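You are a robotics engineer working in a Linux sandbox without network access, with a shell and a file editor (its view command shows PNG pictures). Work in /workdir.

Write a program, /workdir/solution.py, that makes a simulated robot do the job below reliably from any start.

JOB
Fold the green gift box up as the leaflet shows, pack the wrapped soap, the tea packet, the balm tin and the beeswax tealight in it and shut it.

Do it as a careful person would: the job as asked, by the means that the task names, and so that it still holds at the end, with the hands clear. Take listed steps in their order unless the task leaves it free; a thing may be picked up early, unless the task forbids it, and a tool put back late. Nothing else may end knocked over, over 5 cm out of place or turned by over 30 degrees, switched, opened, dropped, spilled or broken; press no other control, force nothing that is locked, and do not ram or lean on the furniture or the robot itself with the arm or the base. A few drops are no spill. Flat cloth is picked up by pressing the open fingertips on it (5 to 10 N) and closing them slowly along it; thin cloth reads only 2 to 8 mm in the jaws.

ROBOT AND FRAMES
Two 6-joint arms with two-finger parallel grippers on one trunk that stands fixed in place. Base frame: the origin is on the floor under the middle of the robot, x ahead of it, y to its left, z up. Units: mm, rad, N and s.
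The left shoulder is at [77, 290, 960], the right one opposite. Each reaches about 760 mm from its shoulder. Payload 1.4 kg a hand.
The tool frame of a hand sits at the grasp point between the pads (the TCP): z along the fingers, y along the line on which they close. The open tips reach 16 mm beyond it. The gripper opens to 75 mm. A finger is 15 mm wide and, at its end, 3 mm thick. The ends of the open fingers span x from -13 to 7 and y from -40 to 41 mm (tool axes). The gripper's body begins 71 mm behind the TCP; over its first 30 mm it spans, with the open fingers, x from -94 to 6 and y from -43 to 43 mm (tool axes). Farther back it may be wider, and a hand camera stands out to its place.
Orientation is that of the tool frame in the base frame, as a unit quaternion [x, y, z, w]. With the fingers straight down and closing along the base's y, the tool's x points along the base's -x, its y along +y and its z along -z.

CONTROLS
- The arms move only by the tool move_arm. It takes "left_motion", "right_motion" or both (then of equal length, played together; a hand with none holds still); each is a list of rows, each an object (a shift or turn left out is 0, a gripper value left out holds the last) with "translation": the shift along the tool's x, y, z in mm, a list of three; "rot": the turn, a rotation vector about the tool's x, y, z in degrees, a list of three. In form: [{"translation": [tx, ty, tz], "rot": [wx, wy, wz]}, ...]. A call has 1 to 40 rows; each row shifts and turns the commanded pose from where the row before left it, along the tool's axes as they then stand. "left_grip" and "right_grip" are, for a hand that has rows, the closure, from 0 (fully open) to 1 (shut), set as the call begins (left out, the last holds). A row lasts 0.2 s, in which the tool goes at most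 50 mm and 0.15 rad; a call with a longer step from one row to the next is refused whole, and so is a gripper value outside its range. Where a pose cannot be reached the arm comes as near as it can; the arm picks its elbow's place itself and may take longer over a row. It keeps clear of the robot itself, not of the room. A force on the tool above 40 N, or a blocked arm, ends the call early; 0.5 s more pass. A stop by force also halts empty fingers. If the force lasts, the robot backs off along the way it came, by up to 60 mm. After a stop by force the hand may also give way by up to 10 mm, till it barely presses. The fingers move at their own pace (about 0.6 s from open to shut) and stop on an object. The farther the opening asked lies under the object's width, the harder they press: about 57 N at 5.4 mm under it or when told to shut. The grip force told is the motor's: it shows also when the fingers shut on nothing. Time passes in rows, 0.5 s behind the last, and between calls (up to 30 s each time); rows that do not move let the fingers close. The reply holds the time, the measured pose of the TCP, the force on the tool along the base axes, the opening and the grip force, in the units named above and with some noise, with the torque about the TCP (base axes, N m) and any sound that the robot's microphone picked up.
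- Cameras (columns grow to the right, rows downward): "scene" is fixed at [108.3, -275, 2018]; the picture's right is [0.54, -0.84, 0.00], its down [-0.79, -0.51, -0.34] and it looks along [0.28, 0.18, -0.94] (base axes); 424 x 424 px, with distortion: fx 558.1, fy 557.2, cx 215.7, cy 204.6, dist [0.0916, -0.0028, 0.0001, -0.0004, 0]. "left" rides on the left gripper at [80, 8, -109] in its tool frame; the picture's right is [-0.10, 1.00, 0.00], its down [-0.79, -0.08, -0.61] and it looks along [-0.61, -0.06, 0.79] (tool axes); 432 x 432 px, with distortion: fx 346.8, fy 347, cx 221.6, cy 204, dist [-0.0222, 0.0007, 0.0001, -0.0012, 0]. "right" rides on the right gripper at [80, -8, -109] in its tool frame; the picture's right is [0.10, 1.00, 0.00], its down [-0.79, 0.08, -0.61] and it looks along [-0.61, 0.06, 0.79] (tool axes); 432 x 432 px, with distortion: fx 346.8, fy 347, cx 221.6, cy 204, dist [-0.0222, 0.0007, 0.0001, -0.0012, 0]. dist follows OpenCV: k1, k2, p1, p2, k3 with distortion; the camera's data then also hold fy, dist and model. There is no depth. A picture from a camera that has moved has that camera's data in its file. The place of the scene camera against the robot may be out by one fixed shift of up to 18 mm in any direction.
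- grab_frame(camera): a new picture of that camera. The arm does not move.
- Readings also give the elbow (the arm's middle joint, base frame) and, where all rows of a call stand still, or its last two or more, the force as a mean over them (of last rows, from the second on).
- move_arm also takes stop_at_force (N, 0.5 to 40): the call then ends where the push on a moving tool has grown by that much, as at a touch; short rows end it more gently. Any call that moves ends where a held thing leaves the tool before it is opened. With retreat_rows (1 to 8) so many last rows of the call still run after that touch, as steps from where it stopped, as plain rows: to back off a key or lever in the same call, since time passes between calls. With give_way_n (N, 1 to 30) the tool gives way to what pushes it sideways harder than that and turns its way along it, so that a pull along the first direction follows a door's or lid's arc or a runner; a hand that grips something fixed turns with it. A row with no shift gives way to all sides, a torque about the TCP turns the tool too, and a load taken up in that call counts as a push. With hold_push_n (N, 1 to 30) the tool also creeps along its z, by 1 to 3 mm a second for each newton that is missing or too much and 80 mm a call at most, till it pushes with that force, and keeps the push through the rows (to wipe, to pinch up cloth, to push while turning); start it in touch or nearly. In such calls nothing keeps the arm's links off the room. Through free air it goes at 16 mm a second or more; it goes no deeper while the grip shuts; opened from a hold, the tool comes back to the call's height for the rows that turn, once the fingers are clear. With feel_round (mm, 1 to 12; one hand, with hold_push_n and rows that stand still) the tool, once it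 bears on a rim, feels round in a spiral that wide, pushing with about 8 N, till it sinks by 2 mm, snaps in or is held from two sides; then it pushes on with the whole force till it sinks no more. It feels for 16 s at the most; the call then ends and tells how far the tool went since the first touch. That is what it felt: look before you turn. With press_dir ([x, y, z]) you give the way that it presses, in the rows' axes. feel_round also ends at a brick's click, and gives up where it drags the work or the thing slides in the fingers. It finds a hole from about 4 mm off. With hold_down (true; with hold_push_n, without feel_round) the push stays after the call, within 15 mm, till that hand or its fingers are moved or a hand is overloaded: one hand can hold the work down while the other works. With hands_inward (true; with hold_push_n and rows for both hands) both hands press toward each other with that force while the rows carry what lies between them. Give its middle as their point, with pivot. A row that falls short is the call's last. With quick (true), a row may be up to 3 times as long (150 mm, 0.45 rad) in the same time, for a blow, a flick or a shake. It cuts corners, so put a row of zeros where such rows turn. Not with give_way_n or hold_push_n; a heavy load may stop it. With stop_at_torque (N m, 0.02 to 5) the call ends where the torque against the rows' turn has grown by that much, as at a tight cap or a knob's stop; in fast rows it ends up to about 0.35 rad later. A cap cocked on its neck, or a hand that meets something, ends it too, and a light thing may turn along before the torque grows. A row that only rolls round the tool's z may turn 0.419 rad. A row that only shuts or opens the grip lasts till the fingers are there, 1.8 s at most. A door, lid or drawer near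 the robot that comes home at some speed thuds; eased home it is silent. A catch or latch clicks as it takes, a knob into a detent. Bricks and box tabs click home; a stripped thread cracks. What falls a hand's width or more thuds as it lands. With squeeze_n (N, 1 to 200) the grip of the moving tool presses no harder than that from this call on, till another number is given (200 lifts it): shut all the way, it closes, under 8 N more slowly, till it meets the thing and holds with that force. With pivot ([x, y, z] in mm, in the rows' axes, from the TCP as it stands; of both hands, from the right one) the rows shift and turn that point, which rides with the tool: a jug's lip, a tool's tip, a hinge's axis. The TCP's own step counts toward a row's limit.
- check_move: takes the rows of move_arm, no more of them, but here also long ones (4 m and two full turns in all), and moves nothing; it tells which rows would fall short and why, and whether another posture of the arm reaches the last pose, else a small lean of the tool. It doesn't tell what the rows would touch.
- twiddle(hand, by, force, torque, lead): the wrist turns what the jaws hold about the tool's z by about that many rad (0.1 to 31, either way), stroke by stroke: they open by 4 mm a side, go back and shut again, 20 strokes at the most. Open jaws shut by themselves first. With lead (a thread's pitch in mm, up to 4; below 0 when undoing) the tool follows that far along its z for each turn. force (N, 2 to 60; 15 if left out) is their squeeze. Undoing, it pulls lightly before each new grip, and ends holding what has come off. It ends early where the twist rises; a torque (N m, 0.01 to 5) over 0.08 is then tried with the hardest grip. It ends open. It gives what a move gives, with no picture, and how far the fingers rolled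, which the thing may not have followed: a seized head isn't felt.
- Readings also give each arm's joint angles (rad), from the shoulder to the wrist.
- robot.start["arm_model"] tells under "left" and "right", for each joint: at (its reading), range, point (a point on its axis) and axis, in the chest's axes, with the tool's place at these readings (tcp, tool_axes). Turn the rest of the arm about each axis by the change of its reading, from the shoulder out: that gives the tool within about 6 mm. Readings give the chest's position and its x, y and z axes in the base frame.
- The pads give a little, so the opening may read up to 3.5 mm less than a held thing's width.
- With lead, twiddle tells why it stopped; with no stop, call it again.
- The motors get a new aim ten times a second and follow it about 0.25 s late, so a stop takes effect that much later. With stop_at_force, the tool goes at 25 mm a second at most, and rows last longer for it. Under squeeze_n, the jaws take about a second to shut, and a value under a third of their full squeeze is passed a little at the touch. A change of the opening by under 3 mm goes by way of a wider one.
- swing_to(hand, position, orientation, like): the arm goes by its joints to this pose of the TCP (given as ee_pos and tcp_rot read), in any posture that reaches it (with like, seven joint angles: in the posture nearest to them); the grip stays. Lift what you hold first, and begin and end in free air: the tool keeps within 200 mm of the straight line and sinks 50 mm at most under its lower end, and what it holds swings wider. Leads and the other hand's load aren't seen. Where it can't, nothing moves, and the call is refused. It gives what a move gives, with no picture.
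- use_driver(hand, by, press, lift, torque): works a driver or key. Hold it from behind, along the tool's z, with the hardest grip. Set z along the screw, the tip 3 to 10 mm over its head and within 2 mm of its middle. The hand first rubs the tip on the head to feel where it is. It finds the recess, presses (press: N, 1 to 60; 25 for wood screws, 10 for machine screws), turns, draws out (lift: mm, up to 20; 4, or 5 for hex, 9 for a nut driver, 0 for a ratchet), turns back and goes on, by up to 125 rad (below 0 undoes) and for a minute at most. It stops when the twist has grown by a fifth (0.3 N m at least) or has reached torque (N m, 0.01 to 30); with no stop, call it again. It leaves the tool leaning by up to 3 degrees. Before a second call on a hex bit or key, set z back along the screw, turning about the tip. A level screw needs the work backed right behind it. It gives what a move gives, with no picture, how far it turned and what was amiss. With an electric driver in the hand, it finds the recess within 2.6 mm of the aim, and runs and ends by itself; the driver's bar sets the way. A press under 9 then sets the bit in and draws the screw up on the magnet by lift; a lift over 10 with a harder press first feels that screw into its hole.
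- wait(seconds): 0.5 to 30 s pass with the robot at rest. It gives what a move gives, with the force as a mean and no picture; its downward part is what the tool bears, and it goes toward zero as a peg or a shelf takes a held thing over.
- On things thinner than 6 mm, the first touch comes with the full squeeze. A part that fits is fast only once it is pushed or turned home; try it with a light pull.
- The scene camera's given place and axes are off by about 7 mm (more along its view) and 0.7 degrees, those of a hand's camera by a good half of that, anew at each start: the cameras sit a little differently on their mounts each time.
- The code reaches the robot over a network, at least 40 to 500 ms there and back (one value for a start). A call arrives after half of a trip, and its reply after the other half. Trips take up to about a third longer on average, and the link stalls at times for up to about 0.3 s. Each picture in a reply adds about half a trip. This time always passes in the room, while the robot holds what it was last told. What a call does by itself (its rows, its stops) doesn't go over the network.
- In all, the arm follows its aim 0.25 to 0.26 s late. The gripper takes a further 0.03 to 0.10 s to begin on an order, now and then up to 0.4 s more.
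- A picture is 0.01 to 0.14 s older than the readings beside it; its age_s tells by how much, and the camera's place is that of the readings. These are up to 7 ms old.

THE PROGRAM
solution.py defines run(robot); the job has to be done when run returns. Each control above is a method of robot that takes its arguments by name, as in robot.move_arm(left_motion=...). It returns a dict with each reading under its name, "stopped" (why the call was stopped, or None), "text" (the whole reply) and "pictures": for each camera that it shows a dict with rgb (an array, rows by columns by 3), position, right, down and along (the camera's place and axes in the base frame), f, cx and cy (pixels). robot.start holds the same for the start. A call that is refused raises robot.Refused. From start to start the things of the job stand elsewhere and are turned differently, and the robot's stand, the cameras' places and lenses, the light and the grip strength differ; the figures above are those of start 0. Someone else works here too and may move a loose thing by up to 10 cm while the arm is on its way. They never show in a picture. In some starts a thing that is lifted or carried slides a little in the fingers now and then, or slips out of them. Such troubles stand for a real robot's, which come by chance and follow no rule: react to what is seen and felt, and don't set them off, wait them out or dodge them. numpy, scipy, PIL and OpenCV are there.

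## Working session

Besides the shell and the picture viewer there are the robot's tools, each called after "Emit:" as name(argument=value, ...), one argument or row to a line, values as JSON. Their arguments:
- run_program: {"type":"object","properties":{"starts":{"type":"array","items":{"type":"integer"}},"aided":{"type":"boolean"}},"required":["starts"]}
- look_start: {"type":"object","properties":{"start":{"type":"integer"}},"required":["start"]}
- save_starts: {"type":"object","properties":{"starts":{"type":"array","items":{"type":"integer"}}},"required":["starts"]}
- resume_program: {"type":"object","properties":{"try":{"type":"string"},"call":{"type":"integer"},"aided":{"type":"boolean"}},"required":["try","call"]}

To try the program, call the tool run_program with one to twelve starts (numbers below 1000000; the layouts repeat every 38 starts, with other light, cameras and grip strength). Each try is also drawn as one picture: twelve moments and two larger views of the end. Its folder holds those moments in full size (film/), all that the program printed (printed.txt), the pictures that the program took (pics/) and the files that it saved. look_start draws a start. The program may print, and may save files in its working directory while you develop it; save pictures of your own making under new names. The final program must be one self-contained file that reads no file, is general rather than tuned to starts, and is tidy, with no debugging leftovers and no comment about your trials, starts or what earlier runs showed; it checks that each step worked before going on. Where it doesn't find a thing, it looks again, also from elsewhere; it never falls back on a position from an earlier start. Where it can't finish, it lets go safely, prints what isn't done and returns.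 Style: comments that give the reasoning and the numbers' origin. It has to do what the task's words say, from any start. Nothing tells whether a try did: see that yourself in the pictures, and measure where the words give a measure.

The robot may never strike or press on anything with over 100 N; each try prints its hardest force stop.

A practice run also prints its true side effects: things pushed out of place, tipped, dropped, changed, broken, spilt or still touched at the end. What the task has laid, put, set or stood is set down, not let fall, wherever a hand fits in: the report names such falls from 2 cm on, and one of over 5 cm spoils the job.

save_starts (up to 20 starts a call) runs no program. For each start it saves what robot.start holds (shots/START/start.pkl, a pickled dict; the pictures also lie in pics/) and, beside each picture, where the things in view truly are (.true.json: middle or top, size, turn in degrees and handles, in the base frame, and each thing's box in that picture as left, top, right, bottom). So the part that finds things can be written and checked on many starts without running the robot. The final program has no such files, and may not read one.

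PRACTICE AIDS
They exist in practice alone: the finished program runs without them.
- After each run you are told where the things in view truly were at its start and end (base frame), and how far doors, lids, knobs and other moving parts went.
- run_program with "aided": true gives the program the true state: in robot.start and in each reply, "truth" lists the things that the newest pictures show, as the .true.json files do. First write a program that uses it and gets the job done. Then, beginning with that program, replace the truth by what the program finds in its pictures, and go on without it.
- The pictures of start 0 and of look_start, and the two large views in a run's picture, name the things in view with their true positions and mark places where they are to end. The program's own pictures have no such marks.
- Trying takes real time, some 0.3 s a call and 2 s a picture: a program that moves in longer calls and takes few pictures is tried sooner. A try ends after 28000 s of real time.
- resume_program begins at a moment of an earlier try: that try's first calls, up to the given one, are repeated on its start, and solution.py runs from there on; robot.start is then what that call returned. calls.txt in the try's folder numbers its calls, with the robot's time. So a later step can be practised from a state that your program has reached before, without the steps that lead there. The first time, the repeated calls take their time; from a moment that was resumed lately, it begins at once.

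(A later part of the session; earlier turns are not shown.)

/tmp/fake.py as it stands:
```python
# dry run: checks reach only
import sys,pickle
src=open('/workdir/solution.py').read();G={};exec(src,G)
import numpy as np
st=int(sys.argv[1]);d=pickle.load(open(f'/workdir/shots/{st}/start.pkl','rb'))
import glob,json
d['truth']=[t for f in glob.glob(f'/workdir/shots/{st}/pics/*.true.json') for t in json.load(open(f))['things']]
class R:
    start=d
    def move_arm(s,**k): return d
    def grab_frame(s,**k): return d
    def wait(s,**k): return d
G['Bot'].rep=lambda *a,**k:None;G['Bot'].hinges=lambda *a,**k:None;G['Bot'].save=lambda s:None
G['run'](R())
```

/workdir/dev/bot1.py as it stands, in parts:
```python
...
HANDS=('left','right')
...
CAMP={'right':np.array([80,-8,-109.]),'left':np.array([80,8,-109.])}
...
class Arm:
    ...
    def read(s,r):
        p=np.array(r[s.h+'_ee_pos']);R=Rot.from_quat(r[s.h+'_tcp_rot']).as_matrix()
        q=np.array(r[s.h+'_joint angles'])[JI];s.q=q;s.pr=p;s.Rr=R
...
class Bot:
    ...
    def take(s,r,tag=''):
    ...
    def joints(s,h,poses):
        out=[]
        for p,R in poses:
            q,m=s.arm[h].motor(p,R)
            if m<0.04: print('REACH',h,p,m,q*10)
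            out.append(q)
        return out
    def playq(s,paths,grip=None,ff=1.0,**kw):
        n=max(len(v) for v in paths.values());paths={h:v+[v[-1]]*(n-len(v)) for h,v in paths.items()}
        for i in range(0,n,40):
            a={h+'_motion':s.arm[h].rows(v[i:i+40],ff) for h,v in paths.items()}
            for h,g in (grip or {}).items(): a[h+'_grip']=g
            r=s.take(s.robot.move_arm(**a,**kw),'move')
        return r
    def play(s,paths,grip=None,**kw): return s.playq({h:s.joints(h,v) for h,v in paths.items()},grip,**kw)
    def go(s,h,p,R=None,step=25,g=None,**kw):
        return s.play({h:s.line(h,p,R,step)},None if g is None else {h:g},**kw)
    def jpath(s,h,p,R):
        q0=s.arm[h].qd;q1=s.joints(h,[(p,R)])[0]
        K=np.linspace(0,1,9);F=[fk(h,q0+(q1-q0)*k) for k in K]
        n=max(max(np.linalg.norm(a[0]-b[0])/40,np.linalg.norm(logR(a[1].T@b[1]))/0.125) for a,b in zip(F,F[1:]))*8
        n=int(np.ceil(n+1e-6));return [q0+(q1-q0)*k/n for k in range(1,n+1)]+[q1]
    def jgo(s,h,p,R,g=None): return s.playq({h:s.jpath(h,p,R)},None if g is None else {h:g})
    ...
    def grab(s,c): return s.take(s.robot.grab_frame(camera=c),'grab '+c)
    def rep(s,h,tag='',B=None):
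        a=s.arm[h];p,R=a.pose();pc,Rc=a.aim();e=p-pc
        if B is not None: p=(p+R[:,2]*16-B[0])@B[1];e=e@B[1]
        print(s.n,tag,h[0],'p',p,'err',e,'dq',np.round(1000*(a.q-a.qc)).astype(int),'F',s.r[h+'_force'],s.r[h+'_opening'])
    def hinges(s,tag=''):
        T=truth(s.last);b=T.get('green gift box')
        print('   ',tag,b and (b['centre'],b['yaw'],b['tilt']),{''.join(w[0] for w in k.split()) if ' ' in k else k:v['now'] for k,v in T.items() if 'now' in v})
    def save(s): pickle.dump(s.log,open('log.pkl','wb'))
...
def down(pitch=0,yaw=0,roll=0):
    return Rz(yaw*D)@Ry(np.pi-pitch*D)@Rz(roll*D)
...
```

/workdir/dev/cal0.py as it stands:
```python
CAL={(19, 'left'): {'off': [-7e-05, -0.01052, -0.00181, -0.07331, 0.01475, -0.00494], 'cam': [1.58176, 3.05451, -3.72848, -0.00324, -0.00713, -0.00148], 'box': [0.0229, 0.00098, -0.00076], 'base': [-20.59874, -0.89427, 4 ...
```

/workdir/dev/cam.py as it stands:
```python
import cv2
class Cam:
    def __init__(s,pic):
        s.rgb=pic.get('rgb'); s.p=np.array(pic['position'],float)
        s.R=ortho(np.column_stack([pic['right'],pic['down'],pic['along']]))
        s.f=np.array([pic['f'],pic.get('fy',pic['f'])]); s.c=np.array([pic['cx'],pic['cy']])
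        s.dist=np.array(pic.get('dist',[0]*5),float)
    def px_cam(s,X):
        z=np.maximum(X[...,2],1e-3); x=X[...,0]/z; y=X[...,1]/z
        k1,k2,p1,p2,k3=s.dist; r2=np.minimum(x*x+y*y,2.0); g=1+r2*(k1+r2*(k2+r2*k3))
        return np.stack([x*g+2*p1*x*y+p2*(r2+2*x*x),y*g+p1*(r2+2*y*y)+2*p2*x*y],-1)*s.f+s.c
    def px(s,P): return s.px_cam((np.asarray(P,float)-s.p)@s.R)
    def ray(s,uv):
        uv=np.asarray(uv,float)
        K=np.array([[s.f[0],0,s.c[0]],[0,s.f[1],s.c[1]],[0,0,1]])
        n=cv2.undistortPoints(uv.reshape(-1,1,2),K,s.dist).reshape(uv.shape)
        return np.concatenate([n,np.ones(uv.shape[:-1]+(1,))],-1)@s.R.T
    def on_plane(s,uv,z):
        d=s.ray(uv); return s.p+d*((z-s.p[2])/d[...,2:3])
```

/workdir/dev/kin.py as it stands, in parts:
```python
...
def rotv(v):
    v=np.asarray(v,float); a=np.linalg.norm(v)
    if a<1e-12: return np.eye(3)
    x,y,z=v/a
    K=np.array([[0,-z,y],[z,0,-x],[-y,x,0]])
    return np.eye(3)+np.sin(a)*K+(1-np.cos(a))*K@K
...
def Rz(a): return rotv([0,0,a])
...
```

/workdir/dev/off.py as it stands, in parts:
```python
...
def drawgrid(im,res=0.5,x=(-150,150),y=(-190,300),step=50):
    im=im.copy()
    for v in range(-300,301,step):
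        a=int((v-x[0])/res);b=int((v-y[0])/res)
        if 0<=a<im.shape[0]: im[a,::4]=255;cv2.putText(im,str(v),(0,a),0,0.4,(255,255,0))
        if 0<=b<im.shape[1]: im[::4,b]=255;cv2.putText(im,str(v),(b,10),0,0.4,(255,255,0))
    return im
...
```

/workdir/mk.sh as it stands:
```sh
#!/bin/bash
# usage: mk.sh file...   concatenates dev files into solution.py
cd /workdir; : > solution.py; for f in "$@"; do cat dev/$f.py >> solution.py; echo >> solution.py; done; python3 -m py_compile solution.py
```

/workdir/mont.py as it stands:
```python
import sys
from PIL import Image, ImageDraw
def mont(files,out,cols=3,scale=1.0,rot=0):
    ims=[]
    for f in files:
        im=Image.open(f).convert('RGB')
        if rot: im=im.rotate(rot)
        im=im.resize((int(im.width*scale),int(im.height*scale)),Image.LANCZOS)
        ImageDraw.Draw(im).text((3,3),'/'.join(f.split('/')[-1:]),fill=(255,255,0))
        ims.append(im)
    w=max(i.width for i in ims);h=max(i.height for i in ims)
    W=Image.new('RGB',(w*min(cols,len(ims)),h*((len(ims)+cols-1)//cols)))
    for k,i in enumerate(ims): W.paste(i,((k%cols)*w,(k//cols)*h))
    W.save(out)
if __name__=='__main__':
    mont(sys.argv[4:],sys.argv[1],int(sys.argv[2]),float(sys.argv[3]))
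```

Emit:
run_program(
  starts=[19],
  aided=true,
)

```text
start 19: the program ran to its end; ended at 31 s after 18 calls; force stops 0; side effects: none; picture: runs/006_start19/film.png
truly, at the start (base frame, mm): green gift box middle [396.0, -121.0, 731.0], turned 9.0 degrees; wrapped soap middle [287.0, 224.0, 739.0], turned -91.0 degrees; green gift box inside top [395.0, -120.0, 733.0], turned 9.0 degrees; tea packet middle [340.0, 333.0, 739.0], turned -2.0 degrees; balm tin middle [415.0, 407.0, 739.0], turned -110.0 degrees; beeswax tealight middle [462.0, 180.0, 738.0], turned -125.0 degrees; green gift box left back ear middle [272.0, -47.0, 731.0], turned to 0.0 degrees (shut 90.0, open 0.0); green gift box left lid wing middle [268.0, 46.0, 731.0], turned to 0.0 degrees (shut 90.0, open 0.0); green gift box lid flap middle [354.0, 142.0, 731.0], turned to 0.0 degrees (shut 90.0, open 0.0); green gift box back wall middle [381.0, -29.0, 731.0], turned to -0.0 degrees (shut 90.0, open 0.0); green gift box lid middle [367.0, 59.0, 731.0], turned to -0.0 degrees (shut 90.0, open 0.0); green gift box left side middle [286.0, -139.0, 731.0], turned to 0.0 degrees (shut 90.0, open 0.0); green gift box right lid wing middle [466.0, 77.0, 731.0], turned to 0.0 degrees (shut 90.0, open 0.0); green gift box left front ear middle [301.0, -232.0, 731.0], turned to -0.0 degrees (shut 90.0, open 0.0); green gift box right back ear middle [491.0, -12.0, 731.0], turned to 0.0 degrees (shut 90.0, open 0.0); mould tube middle [302.0, 520.0, 772.0], turned -90.0 degrees
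truly, at the end (base frame, mm): green gift box middle [396.0, -121.0, 731.0], turned 9.0 degrees; wrapped soap middle [287.0, 224.0, 739.0], turned -91.0 degrees; green gift box inside top [395.0, -120.0, 733.0], turned 9.0 degrees; tea packet middle [340.0, 333.0, 739.0], turned -2.0 degrees; balm tin middle [415.0, 407.0, 739.0], turned -110.0 degrees; beeswax tealight middle [462.0, 180.0, 738.0], turned -125.0 degrees; green gift box right side middle [506.0, -104.0, 731.0], turned to 0.0 degrees (shut 90.0, open 0.0); green gift box front wall middle [410.0, -214.0, 731.0], turned to -0.0 degrees (shut 90.0, open 0.0); green gift box right front ear middle [520.0, -198.0, 731.0], turned to -0.0 degrees (shut 90.0, open 0.0); green gift box wall top middle [415.0, -242.0, 731.0], turned to -0.0 degrees (shut 90.0, open 0.0); green gift box back wall middle [381.0, -29.0, 731.0], turned to -0.0 degrees (shut 90.0, open 0.0); green gift box right back ear middle [491.0, -12.0, 731.0], turned to 0.0 degrees (shut 90.0, open 0.0); green gift box lid middle [367.0, 59.0, 731.0], turned to -0.0 degrees (shut 90.0, open 0.0); green gift box inner wall middle [419.0, -269.0, 731.0], turned to -0.0 degrees (shut 90.0, open 0.0); green gift box left side middle [286.0, -139.0, 731.0], turned to 0.0 degrees (shut 90.0, open 0.0); green gift box left lid wing middle [268.0, 46.0, 731.0], turned to 0.0 degrees (shut 90.0, open 0.0)
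truly, parts that move: green gift box left back ear turns from 90 (shut) to 0 (open) degrees: 0 at the start, 0 to 0 on the way, 0 at the end; green gift box left lid wing turns from 90 (shut) to 0 (open) degrees: 0 at the start, 0 to 0 on the way, 0 at the end; green gift box lid flap turns from 90 (shut) to 0 (open) degrees: 0 at the start, 0 to 0 on the way, 0 at the end; green gift box back wall turns from 90 (shut) to 0 (open) degrees: -0 at the start, -0 to -0 on the way, -0 at the end; green gift box lid turns from 90 (shut) to 0 (open) degrees: -0 at the start, -0 to -0 on the way, -0 at the end; green gift box left side turns from 90 (shut) to 0 (open) degrees: 0 at the start, 0 to 0 on the way, 0 at the end; green gift box right lid wing turns from 90 (shut) to 0 (open) degrees: 0 at the start, 0 to 0 on the way, 0 at the end; green gift box left front ear turns from 90 (shut) to 0 (open) degrees: -0 at the start, -0 to -0 on the way, -0 at the end
1  r p [ 429.2 -341.6  898.6] err [ -0.9 -11.6  -1.4] dq [ -7  30 -24  21  11  16] F [5.9, 0.4, 0.6] 75.1
2  l p [526.3 139.  983.5] err [-1.4  1.1 -2.5] dq [-12 -25  31  10   8  14] F [-6.6, 3.4, -2.5] 74.9
4  l p [524.6  34.9 984.2] err [-3.  -2.9 -1.8] dq [ -3 -28  33 -22 -17 -19] F [-7.7, 4.5, -3.1] 74.9
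6  l p [297.2 200.4 899.5] err [-3.   0.5 -0.4] dq [  7  23 -15  -7  12 -16] F [3.0, -2.4, -1.1] 74.9
[349.8  10.2 911.8] [290.  129.8 890. ]
7  l p [347.2  11.4 910.5] err [-2.7  1.2 -1.4] dq [ -8  17 -12  23  13  18] F [3.5, -2.3, -0.1] 74.9
8  r p [ 435.8 -121.7  859.3] err [-4.4  8.2 -0.7] dq [  6 -20  17 -12 -13  18] F [-8.7, -4.0, -1.9] 75.1
10  r p [ 439.1 -132.2  852.9] err [-1.1 -2.2 -7.1] dq [  7  36 -13  11 -10 -22] F [8.2, 3.4, -0.5] 75.1
12  r p [ 438.7 -131.7  853.8] err [-1.4 -1.8 -6.2] dq [-8 32 -9  8  1 22] F [7.7, 2.9, 0.4] 75.1
14  r p [ 437.7 -132.2  854.3] err [-2.4 -2.2 -5.8] dq [  7  29  -7  10 -10 -24] F [5.6, 2.8, -1.0] 75.1
```

```bash
cd /workdir; d=$(ls -dt runs/*|head -1); python3 mont.py /tmp/a.png 4 1 $(ls $d/pics/*.png | tail -n +4)
```

```text
(no output)
```

View /tmp/a.png

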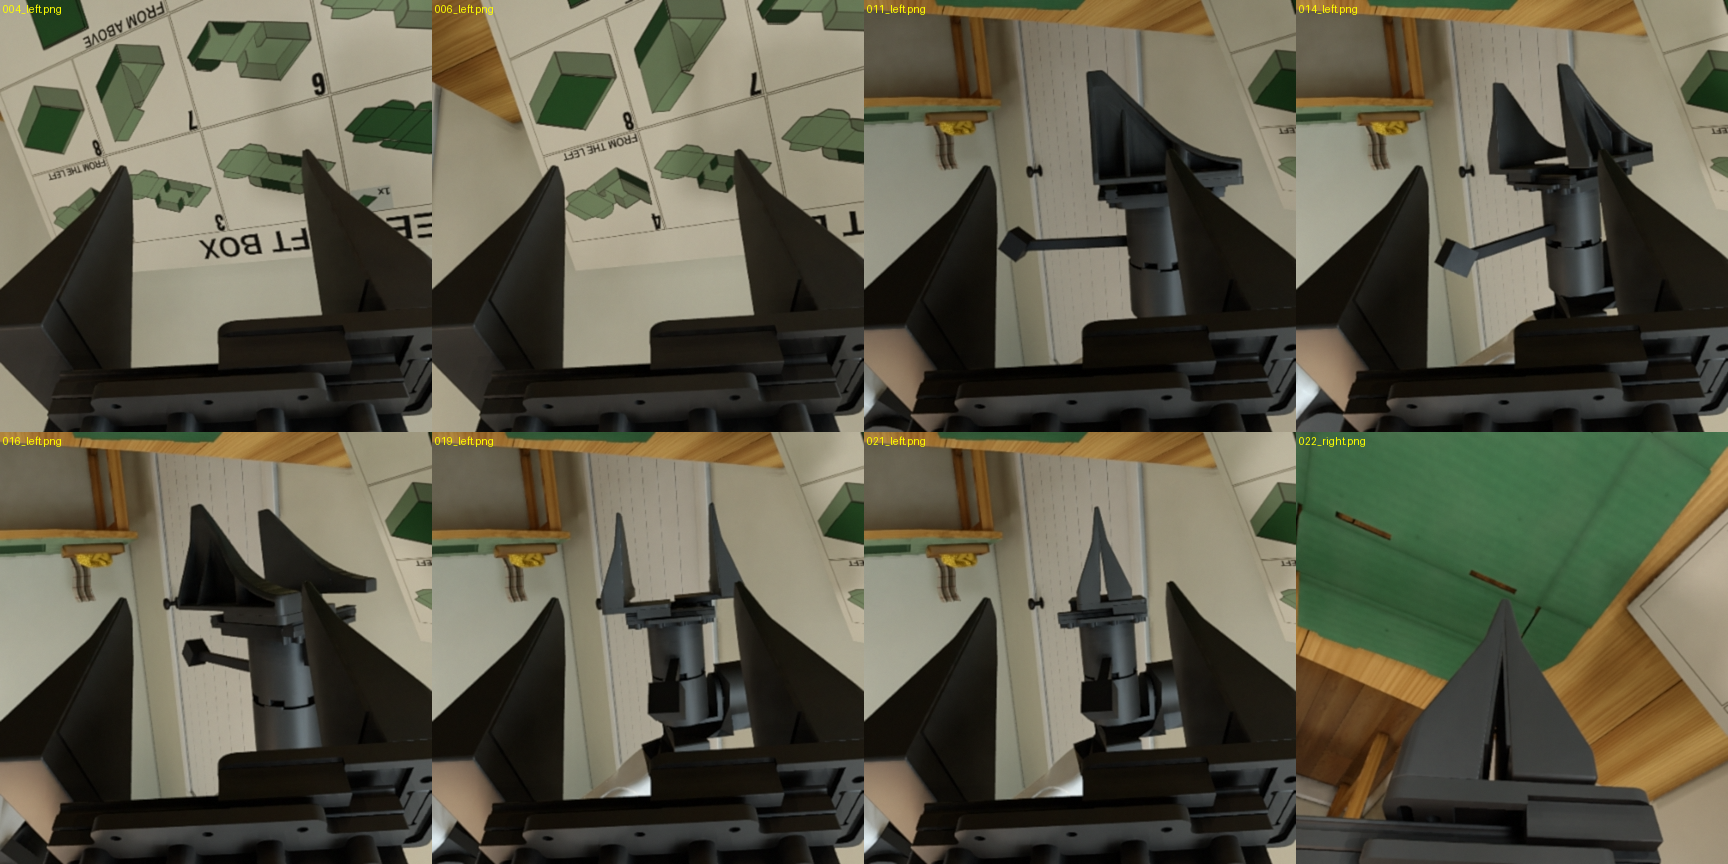

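```bash
cd /workdir; cat > /tmp/t.py <<'E'
exec(open('dev/off.py').read());exec(open('dev/cal0.py').read());exec(open('dev/bot1.py').read())
L=pickle.load(open('runs/006_start19/log.pkl','rb'))
def truecam(l,h,st=19):
    c=Cam(l['pics'][h]);p,R=l['pose'][h];cm=np.array(CAL[st,h]['cam'])
    c.p=p+R@(CAMP[h]+cm[:3]);c.R=R@rotv(cm[3:])@RC[h];return c
d=pickle.load(open('shots/19/start.pkl','rb'))
RC={h:Rot.from_quat(d[h+'_tcp_rot']).as_matrix().T@Cam(d['pictures'][h]).R for h in HANDS}
G=[l for l in L if l['tag']=='grab left']
ims=[]
for l,ax,o in((G[2],0,37.5),(G[5],1,4),(G[6],1,4)):
    c=truecam(l,'left');p,R=l['pose']['right'];res=0.33
    a=np.arange(-110,110,res) if ax==0 else np.arange(-70,70,res);z=np.arange(-180,30,res)
    P=np.zeros((len(z),len(a),3));P[...,2]=z[:,None];P[...,ax]=a[None];P[...,1-ax]=o*np.sign(((c.p-p)@R)[1-ax])
    print((c.p-p)@R)
    uv=c.px(P@R.T+p).astype(np.float32);im=cv2.remap(c.rgb,uv[...,0],uv[...,1],cv2.INTER_CUBIC)
    im=(255*(im/255.)**0.6).astype(np.uint8)
    ims.append(drawgrid(im,res,(-180,30),(a[0],0),20))
Image.fromarray(np.hstack(ims)).save('/tmp/a.png')
a=[np.array(Image.open(f).rotate(180).resize((864,864),Image.LANCZOS))[330:] for f in sorted(glob.glob('runs/006_start19/pics/00[46]_left.png'))]
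Image.fromarray(np.hstack(a)).save('/tmp/b.png')
E
python3 /tmp/t.py
```

```text
[ -7.2 296.4 -31.8]
[307.    6.  -36.8]
[307.1   2.1 -37.6]
```

View /tmp/a.png

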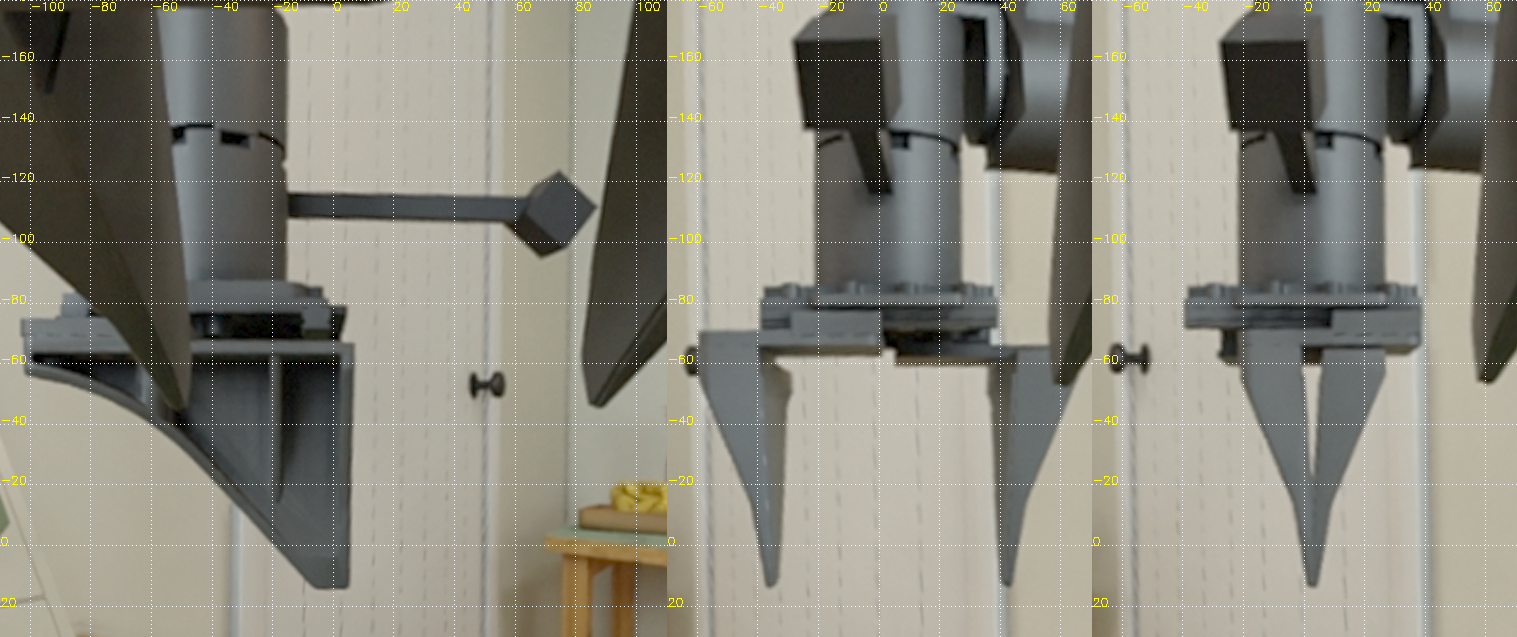

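View /tmp/b.png

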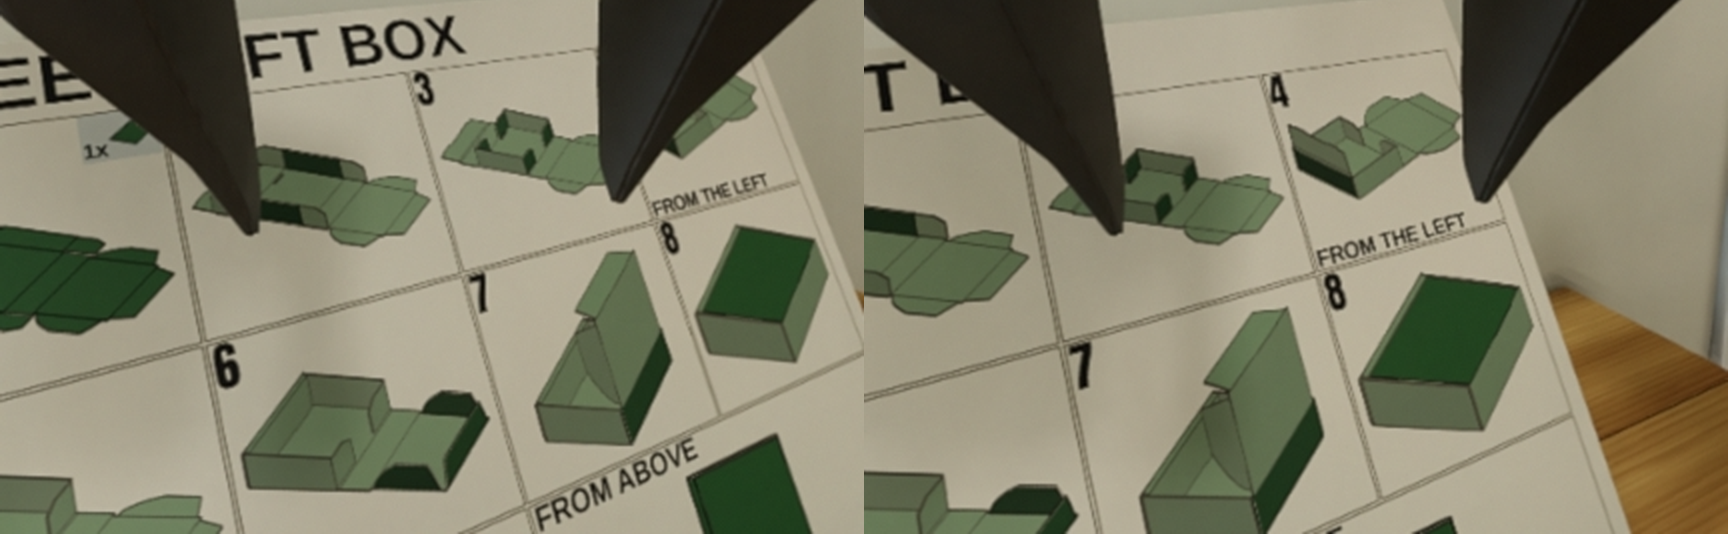

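```bash
cd /workdir; cat >> dev/bot1.py <<'E'
class Box:
    def __init__(s,p,yaw): s.p=np.array([p[0],p[1],730.]);s.yaw=yaw;s.R=Rz(yaw*D)
    def __getitem__(s,i): return (s.p,s.R)[i]
    def tip(s,t,pitch,az,roll,off=(0,0,16)):
        R=s.R@down(pitch,az,roll);return s.p+s.R@np.array(t,float)-R@np.array(off,float),R
E
cat > dev/e4.py <<'E'
def run(robot):
    b=Bot(robot,19);B=Box([396,-121],9.1)
    b.playq({'right':b.jpath('right',*B.tip([-165,0,60],48,0,90)),'left':b.jpath('left',*B.tip([30,30,60],25,-70,0))},{'left':1,'right':1})
    b.grab('scene');b.hinges()
    for z in (12,6,3,0,-3,-6,-10):
        b.go('left',*B.tip([30,30,z],25,-70,0));b.rep('left',z,B)
    for z in (12,6,3,1,-1,-3):
        b.go('right',*B.tip([-150,0,z],48,0,90));b.rep('right',z,B)
    for x in (-144,-140,-136,-132,-128,-124,-118):
        b.go('right',*B.tip([x,0,-3],48,0,90));b.rep('right',x,B);b.hinges()
    b.grab('right');b.hinges()
    for x,z in ((-118,3),(-116,8),(-112,14),(-108,20),(-100,26),(-90,30),(-80,32),(-70,32)):
        b.go('right',*B.tip([x,0,z],48,0,90));b.rep('right',(x,z),B);b.hinges()
    b.grab('right');b.grab('left');b.hinges()
    b.go('right',*B.tip([-150,0,40],48,0,90));b.grab('scene');b.hinges()
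    b.take(robot.wait(seconds=10));b.grab('scene');b.hinges()
    b.save()
E
./mk.sh kin cam cal0 bot1 e4; python3 /tmp/fake.py 19
```

```text
REACH right [ 221.3 -149.   800.7] -0.13699810718334682 [ 9.6  1.  31.9 -7.3 21.3 21. ]
REACH right [ 226.3 -148.1  784.8] -0.12954905345073353 [  9.3   4.1  31.8 -10.5  21.2  20.7]
REACH right [ 231.2 -147.4  768.7] -0.102490224890595 [  9.1   6.7  31.6 -12.9  21.   20.5]
REACH right [ 236.1 -146.6  752.7] -0.06157259476096577 [  8.8   8.6  31.2 -14.5  20.9  20.3]
REACH right [ 236.1 -146.6  746.7] -0.058477346110532125 [  8.8   9.3  31.  -15.   20.9  20.3]
REACH right [ 236.1 -146.6  743.7] -0.0634643499988734 [  8.8   9.6  30.9 -15.3  20.9  20.3]
REACH right [ 236.1 -146.6  741.7] -0.07833001767306103 [  8.8   9.8  30.9 -15.4  20.9  20.3]
REACH right [ 236.1 -146.6  739.7] -0.09251667347569237 [  8.8  10.   30.8 -15.6  20.9  20.3]
REACH right [ 236.1 -146.6  737.7] -0.10604793932778378 [  8.8  10.2  30.8 -15.7  20.9  20.3]
REACH right [ 242.1 -145.7  737.7] -0.08130329959163385 [  8.5   9.9  30.7 -15.4  20.7  20. ]
REACH right [ 246.  -145.   737.7] -0.06382751912734719 [  8.3   9.8  30.6 -15.3  20.6  19.9]
REACH right [ 250.  -144.4  737.7] -0.04578744093399001 [  8.2   9.6  30.5 -15.1  20.4  19.7]
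REACH right [ 253.9 -143.8  737.7] -0.02733876504985 [  8.    9.5  30.4 -14.9  20.3  19.6]
REACH right [ 257.9 -143.1  737.7] -0.008612464723220192 [  7.8   9.3  30.3 -14.7  20.2  19.4]
REACH right [ 261.8 -142.5  737.7] 0.010282025480352841 [  7.7   9.2  30.2 -14.5  20.1  19.3]
REACH right [ 267.7 -141.5  737.7] 0.03874500850676421 [  7.4   9.   30.  -14.2  20.   19.1]
REACH right [ 267.7 -141.5  743.7] 0.03961717925067321 [  7.4   8.5  30.1 -13.8  20.   19.1]
REACH right [ 269.7 -141.2  748.7] 0.0353914606492256 [  7.4   7.9  30.2 -13.4  19.9  19.1]
REACH right [ 273.7 -140.6  754.7] 0.036484215903061834 [  7.2   7.3  30.2 -12.7  19.8  18.9]
REACH right [ 277.6 -140.   760.7] 0.03949056625915981 [  7.1   6.6  30.1 -12.1  19.7  18.8]
REACH right [ 275.7 -140.2  776.8] 0.01577760894109881 [  7.1   5.   30.4 -10.7  19.7  18.9]
REACH right [ 255.9 -143.4  778.7] -0.046608356127785466 [  7.9   4.9  31.  -11.   20.2  19.5]
REACH right [ 236.1 -146.6  780.7] -0.10300268980316574 [  8.8   4.8  31.6 -11.1  20.8  20.2]
```

Emit:
run_program(
  starts=[19],
  aided=true,
)

```text
start 19: the program ran to its end; ended at 45 s after 37 calls; force stops 0; side effects: none; picture: runs/007_start19/film.png
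truly, at the start (base frame, mm): green gift box middle [396.0, -121.0, 731.0], turned 9.0 degrees; wrapped soap middle [287.0, 224.0, 739.0], turned -91.0 degrees; green gift box inside top [395.0, -120.0, 733.0], turned 9.0 degrees; tea packet middle [340.0, 333.0, 739.0], turned -2.0 degrees; balm tin middle [415.0, 407.0, 739.0], turned -110.0 degrees; beeswax tealight middle [462.0, 180.0, 738.0], turned -125.0 degrees; green gift box left back ear middle [272.0, -47.0, 731.0], turned to 0.0 degrees (shut 90.0, open 0.0); green gift box left lid wing middle [268.0, 46.0, 731.0], turned to 0.0 degrees (shut 90.0, open 0.0); green gift box lid flap middle [354.0, 142.0, 731.0], turned to 0.0 degrees (shut 90.0, open 0.0); green gift box back wall middle [381.0, -29.0, 731.0], turned to -0.0 degrees (shut 90.0, open 0.0); green gift box lid middle [367.0, 59.0, 731.0], turned to -0.0 degrees (shut 90.0, open 0.0); green gift box left side middle [286.0, -139.0, 731.0], turned to 0.0 degrees (shut 90.0, open 0.0); green gift box right lid wing middle [466.0, 77.0, 731.0], turned to 0.0 degrees (shut 90.0, open 0.0); green gift box left front ear middle [301.0, -232.0, 731.0], turned to -0.0 degrees (shut 90.0, open 0.0); green gift box right back ear middle [491.0, -12.0, 731.0], turned to 0.0 degrees (shut 90.0, open 0.0); mould tube middle [302.0, 520.0, 772.0], turned -90.0 degrees
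truly, at the end (base frame, mm): green gift box middle [396.0, -121.0, 731.0], turned 9.0 degrees; wrapped soap middle [287.0, 224.0, 739.0], turned -91.0 degrees; green gift box inside top [395.0, -120.0, 733.0], turned 9.0 degrees; balm tin middle [415.0, 407.0, 739.0], turned -110.0 degrees; beeswax tealight middle [462.0, 180.0, 738.0], turned -125.0 degrees; green gift box lid middle [367.0, 59.0, 731.0], turned to -0.0 degrees (shut 90.0, open 0.0); green gift box back wall middle [381.0, -29.0, 731.0], turned to -0.0 degrees (shut 90.0, open 0.0); green gift box right lid wing middle [466.0, 77.0, 731.0], turned to 0.0 degrees (shut 90.0, open 0.0); green gift box right back ear middle [491.0, -12.0, 731.0], turned to 0.0 degrees (shut 90.0, open 0.0); green gift box left lid wing middle [268.0, 46.0, 731.0], turned to 0.0 degrees (shut 90.0, open 0.0); green gift box lid flap middle [354.0, 142.0, 731.0], turned to 0.0 degrees (shut 90.0, open 0.0); green gift box left back ear middle [272.0, -47.0, 731.0], turned to 0.0 degrees (shut 90.0, open 0.0); green gift box right side middle [506.0, -104.0, 731.0], turned to 0.0 degrees (shut 90.0, open 0.0); green gift box left side middle [286.0, -139.0, 731.0], turned to 0.0 degrees (shut 90.0, open 0.0); box leaflet middle [638.0, 78.0, 863.0], turned -89.0 degrees; green gift box front wall middle [410.0, -214.0, 731.0], turned to -0.0 degrees (shut 90.0, open 0.0)
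truly, parts that move: green gift box left back ear turns from 90 (shut) to 0 (open) degrees: 0 at the start, 0 to 0 on the way, 0 at the end; green gift box left lid wing turns from 90 (shut) to 0 (open) degrees: 0 at the start, 0 to 0 on the way, 0 at the end; green gift box lid flap turns from 90 (shut) to 0 (open) degrees: 0 at the start, 0 to 0 on the way, 0 at the end; green gift box back wall turns from 90 (shut) to 0 (open) degrees: -0 at the start, -0 to -0 on the way, -0 at the end; green gift box lid turns from 90 (shut) to 0 (open) degrees: -0 at the start, -0 to -0 on the way, -0 at the end; green gift box left side turns from 90 (shut) to 0 (open) degrees: 0 at the start, 0 to 0 on the way, 0 at the end; green gift box right lid wing turns from 90 (shut) to 0 (open) degrees: 0 at the start, 0 to 0 on the way, 0 at the end; green gift box left front ear turns from 90 (shut) to 0 (open) degrees: -0 at the start, -0 to -0 on the way, -0 at the end
.036484215903061834 [  7.2   7.3  30.2 -12.7  19.8  18.9]
26 (-112, 14) r p [-84.4 127.1  69.9] err [ 31.8 126.3  59.1] dq [ 177 -397 -766 1503 -102 -364] F [-0.5, -0.5, -2.5] 0.1
     ([396.0, -121.0, 731.0], 9.0, 0) {'bw': -0.0, 'lid': -0.0, 'rlw': 0.0, 'lbe': 0.0, 'rbe': 0.0, 'llw': 0.0, 'lf': 0.0, 'ls': 0.0, 'rs': 0.0}
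REACH right [ 277.6 -140.   760.7] 0.03949056625915981 [  7.1   6.6  30.1 -12.1  19.7  18.8]
27 (-108, 20) r p [-74.  138.6  81.3] err [ 37.9 137.5  64.3] dq [ 194 -329 -783 1448  -93 -349] F [-2.1, -3.3, 0.7] 0.1
     ([396.0, -121.0, 731.0], 9.0, 0) {'bw': -0.0, 'lid': -0.0, 'rlw': 0.0, 'rbe': 0.0, 'lbe': 0.0, 'llw': 0.0, 'lf': 0.0, 'rs': 0.0, 'ls': 0.0}
28 (-100, 26) r p [-64.7 147.5  84.8] err [ 39.  146.2  61.8] dq [ 220 -235 -807 1369  -78 -328] F [-2.5, -2.9, -0.2] 0.1
     ([396.0, -121.0, 731.0], 9.0, 0) {'bw': -0.0, 'lid': -0.0, 'rlw': 0.0, 'rbe': 0.0, 'llw': 0.0, 'lbe': 0.0, 'lf': 0.0, 'rs': 0.0, 'ls': 0.0}
29 (-90, 30) r p [-55.  153.8  85.4] err [ 38.7 152.6  58.3] dq [ 243 -156 -828 1317  -60 -305] F [-3.1, -2.8, 0.1] 0.1
     ([396.0, -121.0, 731.0], 9.0, 0) {'bw': -0.0, 'lid': -0.0, 'rlw': 0.0, 'rbe': 0.0, 'llw': 0.0, 'lbe': 0.0, 'lf': 0.0, 'rs': 0.0, 'ls': 0.0}
30 (-80, 32) r p [-46.5 158.9  83.6] err [ 37.2 157.7  54.5] dq [ 264 -100 -840 1280  -44 -284] F [-4.0, -3.5, 0.8] 0.1
     ([396.0, -121.0, 731.0], 9.0, 0) {'bw': -0.0, 'lid': -0.0, 'rlw': 0.0, 'rbe': 0.0, 'llw': 0.0, 'lbe': 0.0, 'lf': 0.0, 'rs': 0.0, 'ls': 0.0}
31 (-70, 32) r p [-43.9 160.3  82.5] err [ 29.8 159.   53.5] dq [ 285  -87 -820 1253  -29 -269] F [-4.5, -3.8, -0.4] 0.1
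     ([396.0, -121.0, 731.0], 9.0, 0) {'bw': -0.0, 'lid': -0.0, 'rlw': 0.0, 'rbe': 0.0, 'llw': 0.0, 'lbe': 0.0, 'lf': 0.0, 'rs': 0.0, 'ls': 0.0}
     ([396.0, -121.0, 731.0], 9.0, 0) {'bw': -0.0, 'lid': -0.0, 'rlw': 0.0, 'rbe': 0.0, 'llw': 0.0, 'lbe': 0.0, 'lf': 0.0, 'rs': 0.0, 'ls': 0.0, 'fw': -0.0}
REACH right [ 275.7 -140.2  776.8] 0.01577760894109881 [  7.1   5.   30.4 -10.7  19.7  18.9]
REACH right [ 255.9 -143.4  778.7] -0.046608356127785466 [  7.9   4.9  31.  -11.   20.2  19.5]
REACH right [ 236.1 -146.6  780.7] -0.10300268980316574 [  8.8   4.8  31.6 -11.1  20.8  20.2]
     ([396.0, -121.0, 731.0], 9.0, 0) {'bw': -0.0, 'lid': -0.0, 'rlw': 0.0, 'rbe': 0.0, 'llw': 0.0, 'lf': 0.0, 'lbe': 0.0, 'rs': 0.0, 'ls': 0.0, 'fw': -0.0}
     ([396.0, -121.0, 731.0], 9.0, 0) {'lid': -0.0, 'bw': -0.0, 'rlw': 0.0, 'rbe': 0.0, 'llw': 0.0, 'lf': 0.0, 'lbe': 0.0, 'rs': 0.0, 'ls': 0.0, 'fw': -0.0}
```

```bash
cd /workdir; d=$(ls -dt runs/*|head -1); head -22 $d/printed.txt; python3 mont.py /tmp/a.png 3 1 $(ls $d/pics/*.png | tail -n +4)
```

```text
REACH right [ 221.3 -149.   800.7] -0.13699810718334682 [ 9.6  1.  31.9 -7.3 21.3 21. ]
     ([396.0, -121.0, 731.0], 9.0, 0) {'lbe': 0.0, 'llw': 0.0, 'ls': 0.0, 'bw': -0.0, 'rbe': 0.0, 'rlw': 0.0, 'lid': -0.0, 'rs': 0.0, 'lf': 0.0, 'lfe': -0.0}
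3 12 l p [ 44.2 137.6  50.2] err [ 14.2 105.5  38.9] dq [-169 -250  225  136   43  123] F [-0.1, 0.2, 0.4] 0.0
4 6 l p [ 50.7 131.2  50.7] err [20.3 99.6 45.3] dq [-169 -261  225  111   43  122] F [1.7, 0.2, 2.3] 0.0
5 3 l p [ 50.3 131.7  47.7] err [ 19.9 100.   45.2] dq [-169 -262  228  111   42  122] F [0.9, 0.2, 2.3] 0.0
6 0 l p [ 50.2 131.9  44.4] err [ 19.9 100.2  45. ] dq [-169 -263  232  108   42  120] F [-0.2, 0.4, 2.0] 0.0
7 -3 l p [ 49.9 132.2  41.2] err [ 19.6 100.5  44.7] dq [-169 -264  234  108   42  120] F [-0.2, 0.3, 2.8] 0.0
8 -6 l p [ 48.5 132.2  38.3] err [ 18.2 100.5  44.9] dq [-167 -269  244  102   42  119] F [-0.1, -0.7, 2.3] 0.0
9 -10 l p [ 48.2 132.6  34.7] err [ 17.9 100.9  45.2] dq [-167 -271  249  101   42  119] F [-0.4, -0.4, 1.9] 0.0
REACH right [ 226.3 -148.1  784.8] -0.12954905345073353 [  9.3   4.1  31.8 -10.5  21.2  20.7]
REACH right [ 231.2 -147.4  768.7] -0.102490224890595 [  9.1   6.7  31.6 -12.9  21.   20.5]
REACH right [ 236.1 -146.6  752.7] -0.06157259476096577 [  8.8   8.6  31.2 -14.5  20.9  20.3]
10 12 r p [-119.   103.7   54.3] err [ 35.5 103.3  45.7] dq [  39 -643 -610 1654 -198 -497] F [2.6, 1.9, -1.5] 0.1
REACH right [ 236.1 -146.6  746.7] -0.058477346110532125 [  8.8   9.3  31.  -15.   20.9  20.3]
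11 6 r p [-119.2  103.5   53.9] err [ 35.3 103.   51.3] dq [  33 -709 -607 1689 -204 -506] F [3.7, 2.5, -1.9] 0.1
REACH right [ 236.1 -146.6  743.7] -0.0634643499988734 [  8.8   9.6  30.9 -15.3  20.9  20.3]
12 3 r p [-119.   103.7   54. ] err [ 35.4 103.2  54.4] dq [  29 -740 -607 1688 -207 -510] F [2.2, 3.4, -2.1] 0.1
REACH right [ 236.1 -146.6  741.7] -0.07833001767306103 [  8.8   9.8  30.9 -15.4  20.9  20.3]
13 1 r p [-119.   103.7   54. ] err [ 35.4 103.2  56.4] dq [  27 -760 -607 1688 -209 -512] F [2.5, 2.2, -1.3] 0.1
REACH right [ 236.1 -146.6  739.7] -0.09251667347569237 [  8.8  10.   30.8 -15.6  20.9  20.3]
14 -1 r p [-119.   103.7   54. ] err [ 35.4 103.2  58.4] dq [  25 -779 -607 1688 -210 -515] F [2.4, 2.8, -0.8] 0.1
REACH right [ 236.1 -146.6  737.7] -0.10604793932778378 [  8.8  10.2  30.8 -15.7  20.9  20.3]
```

View /tmp/a.png

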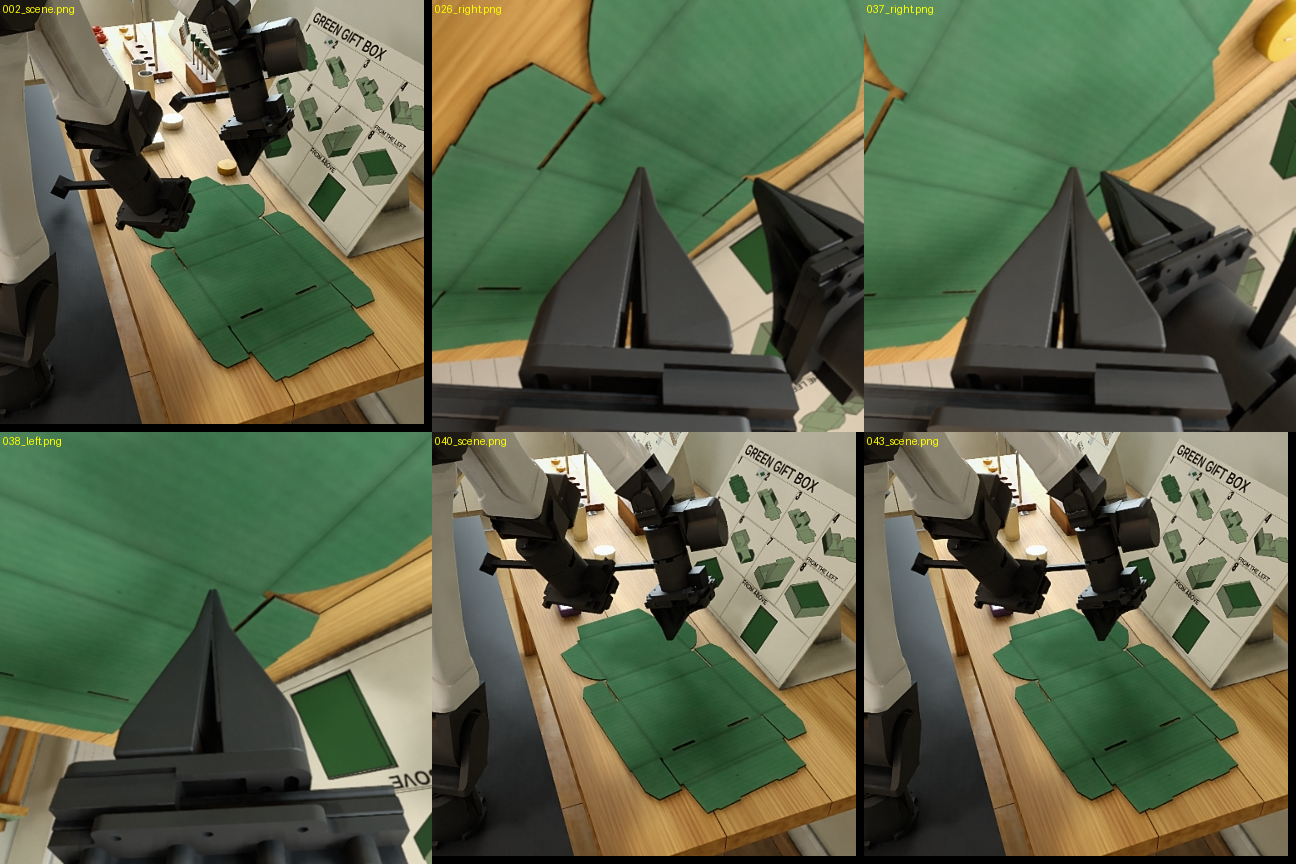

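```bash
cd /workdir; cat > txt.py <<'E'
import pickle,sys,glob,os
d=sys.argv[1] if len(sys.argv)>1 else max(glob.glob('runs/*'),key=os.path.getmtime)
L=pickle.load(open(d+'/log.pkl','rb'));n=0
for i,l in enumerate(L):
    x=[s for s in l['r']['text'].split('\n') if not s.startswith(('t:','left_','right_','chest','left joints allow','right joints allow'))]
    if x and l['tag']=='move' and n<12: print(i+1,x);n+=1
E
python3 txt.py; python3 txt.py runs/004_start19 | head -3; python3 txt.py runs/006_start19
```

```text
1 ["right hand out of reach, approached as far as the arm can: row 8 (row 8: the arm would meet the robot's body; short by 7.0 mm and 0.052 rad)"]
10 ["right hand out of reach, approached as far as the arm can: row 1 (row 1: the arm would meet the robot's body; short by 44.0 mm and 0.052 rad)"]
11 ["right hand out of reach, approached as far as the arm can: row 1 (row 1: the arm would meet the robot's body; short by 11.0 mm and 0.017 rad)"]
12 ["right hand out of reach, approached as far as the arm can: row 1 (row 1: the arm would meet the robot's body; short by 10.0 mm and 0.035 rad)"]
13 ["right hand out of reach, approached as far as the arm can: row 1 (row 1: the arm would meet the robot's body; short by 6.0 mm and 0.017 rad)"]
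14 ["right hand out of reach, approached as far as the arm can: row 1 (row 1: the arm would meet the robot's body; short by 6.0 mm and 0.017 rad)"]
15 ["right hand out of reach, approached as far as the arm can: row 1 (row 1: the arm would meet the robot's body; short by 6.0 mm and 0.017 rad)"]
31 ['right hand out of reach, approached as far as the arm can: row 1 (row 1: the arm would meet the other arm; short by 6.0 mm and 0.0 rad)']
46 ['right hand out of reach, approached as far as the arm can: row 3 (row 3: joint 4 at its end (1 is at the shoulder); short by 23.0 mm and 0.122 rad)']
50 ['right hand out of reach, approached as far as the arm can: row 4 (row 4: joint 4 at its end (1 is at the shoulder); short by 21.0 mm and 0.052 rad)']
```

```bash
cd /workdir; python3 - <<'E'
s=open('dev/bot1.py').read()
s=s.replace("""            r=s.take(s.robot.move_arm(**a,**kw),'move')
""","""            r=s.take(s.robot.move_arm(**a,**kw),'move')
            if 'out of reach' in r['text']:
                print([x for x in r['text'].split('\\n') if 'out of reach' in x]);s.save();raise SystemExit
""")
s=s.replace("return [q0+(q1-q0)*k/n for k in range(1,n+1)]+[q1]","return [q0+(q1-q0)*k/(n+.4) for k in range(1,n+1)]+[q0+(q1-q0)*(n+.3)/(n+.4),q1]")
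s=s.replace("{''.join(w[0] for w in k.split()) if ' ' in k else k:v['now'] for k,v in T.items() if 'now' in v})","{''.join(w[0] for w in k.split()) if ' ' in k else k:v['now'] for k,v in sorted(T.items()) if abs(v.get('now',0))>0.5})")
s=s.replace("print('REACH',h,p,m,q*10)","print('REACH',h,p,m,q*10);raise SystemExit")
open('dev/bot1.py','w').write(s)
E
cat > dev/e4.py <<'E'
def run(robot):
    b=Bot(robot,19);B=Box([396,-121],9.1)
    H=lambda z:B.tip([0,0,z],25,-70,0)
    W=lambda y,z:B.tip([0,y,z],48,90,90)
    b.jgo('right',*W(-195,60),g=1);b.jgo('left',*H(60),g=1)
    b.grab('scene');b.hinges()
    for z in (12,6,3,0,-3,-6,-10):
        b.go('left',*H(z));b.rep('left',z,B)
    for z in (12,6,3,1,-1,-3):
        b.go('right',*W(-188,z));b.rep('right',z,B)
    b.grab('right')
    for y in (-182,-178,-174,-170,-166,-162,-156):
        b.go('right',*W(y,-3));b.rep('right',y,B);b.hinges()
    b.grab('right');b.hinges()
    for y,z in ((-156,3),(-154,8),(-150,14),(-146,20),(-138,26),(-125,30),(-110,32),(-90,32),(-75,32)):
        b.go('right',*W(y,z));b.rep('right',(y,z),B);b.hinges()
    b.grab('right');b.grab('scene');b.hinges()
    b.go('right',*W(-190,50));b.grab('scene');b.hinges()
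    b.take(robot.wait(seconds=10));b.grab('scene');b.hinges()
    b.save()
E
./mk.sh kin cam cal0 bot1 e4; python3 /tmp/fake.py 19
```

```text
REACH right [ 428.7 -325.3  800.7] -0.0062171207651904314 [-2.8 12.   9.5 15.4  8.5 -7.1]
```

```bash
cd /workdir; sed -i 's/B.tip(\[0,y,z\],48,90,90)/B.tip([0,y,z],48,75,90)/' dev/e4.py; ./mk.sh kin cam cal0 bot1 e4; python3 /tmp/fake.py 19
```

```text
(no output)
```

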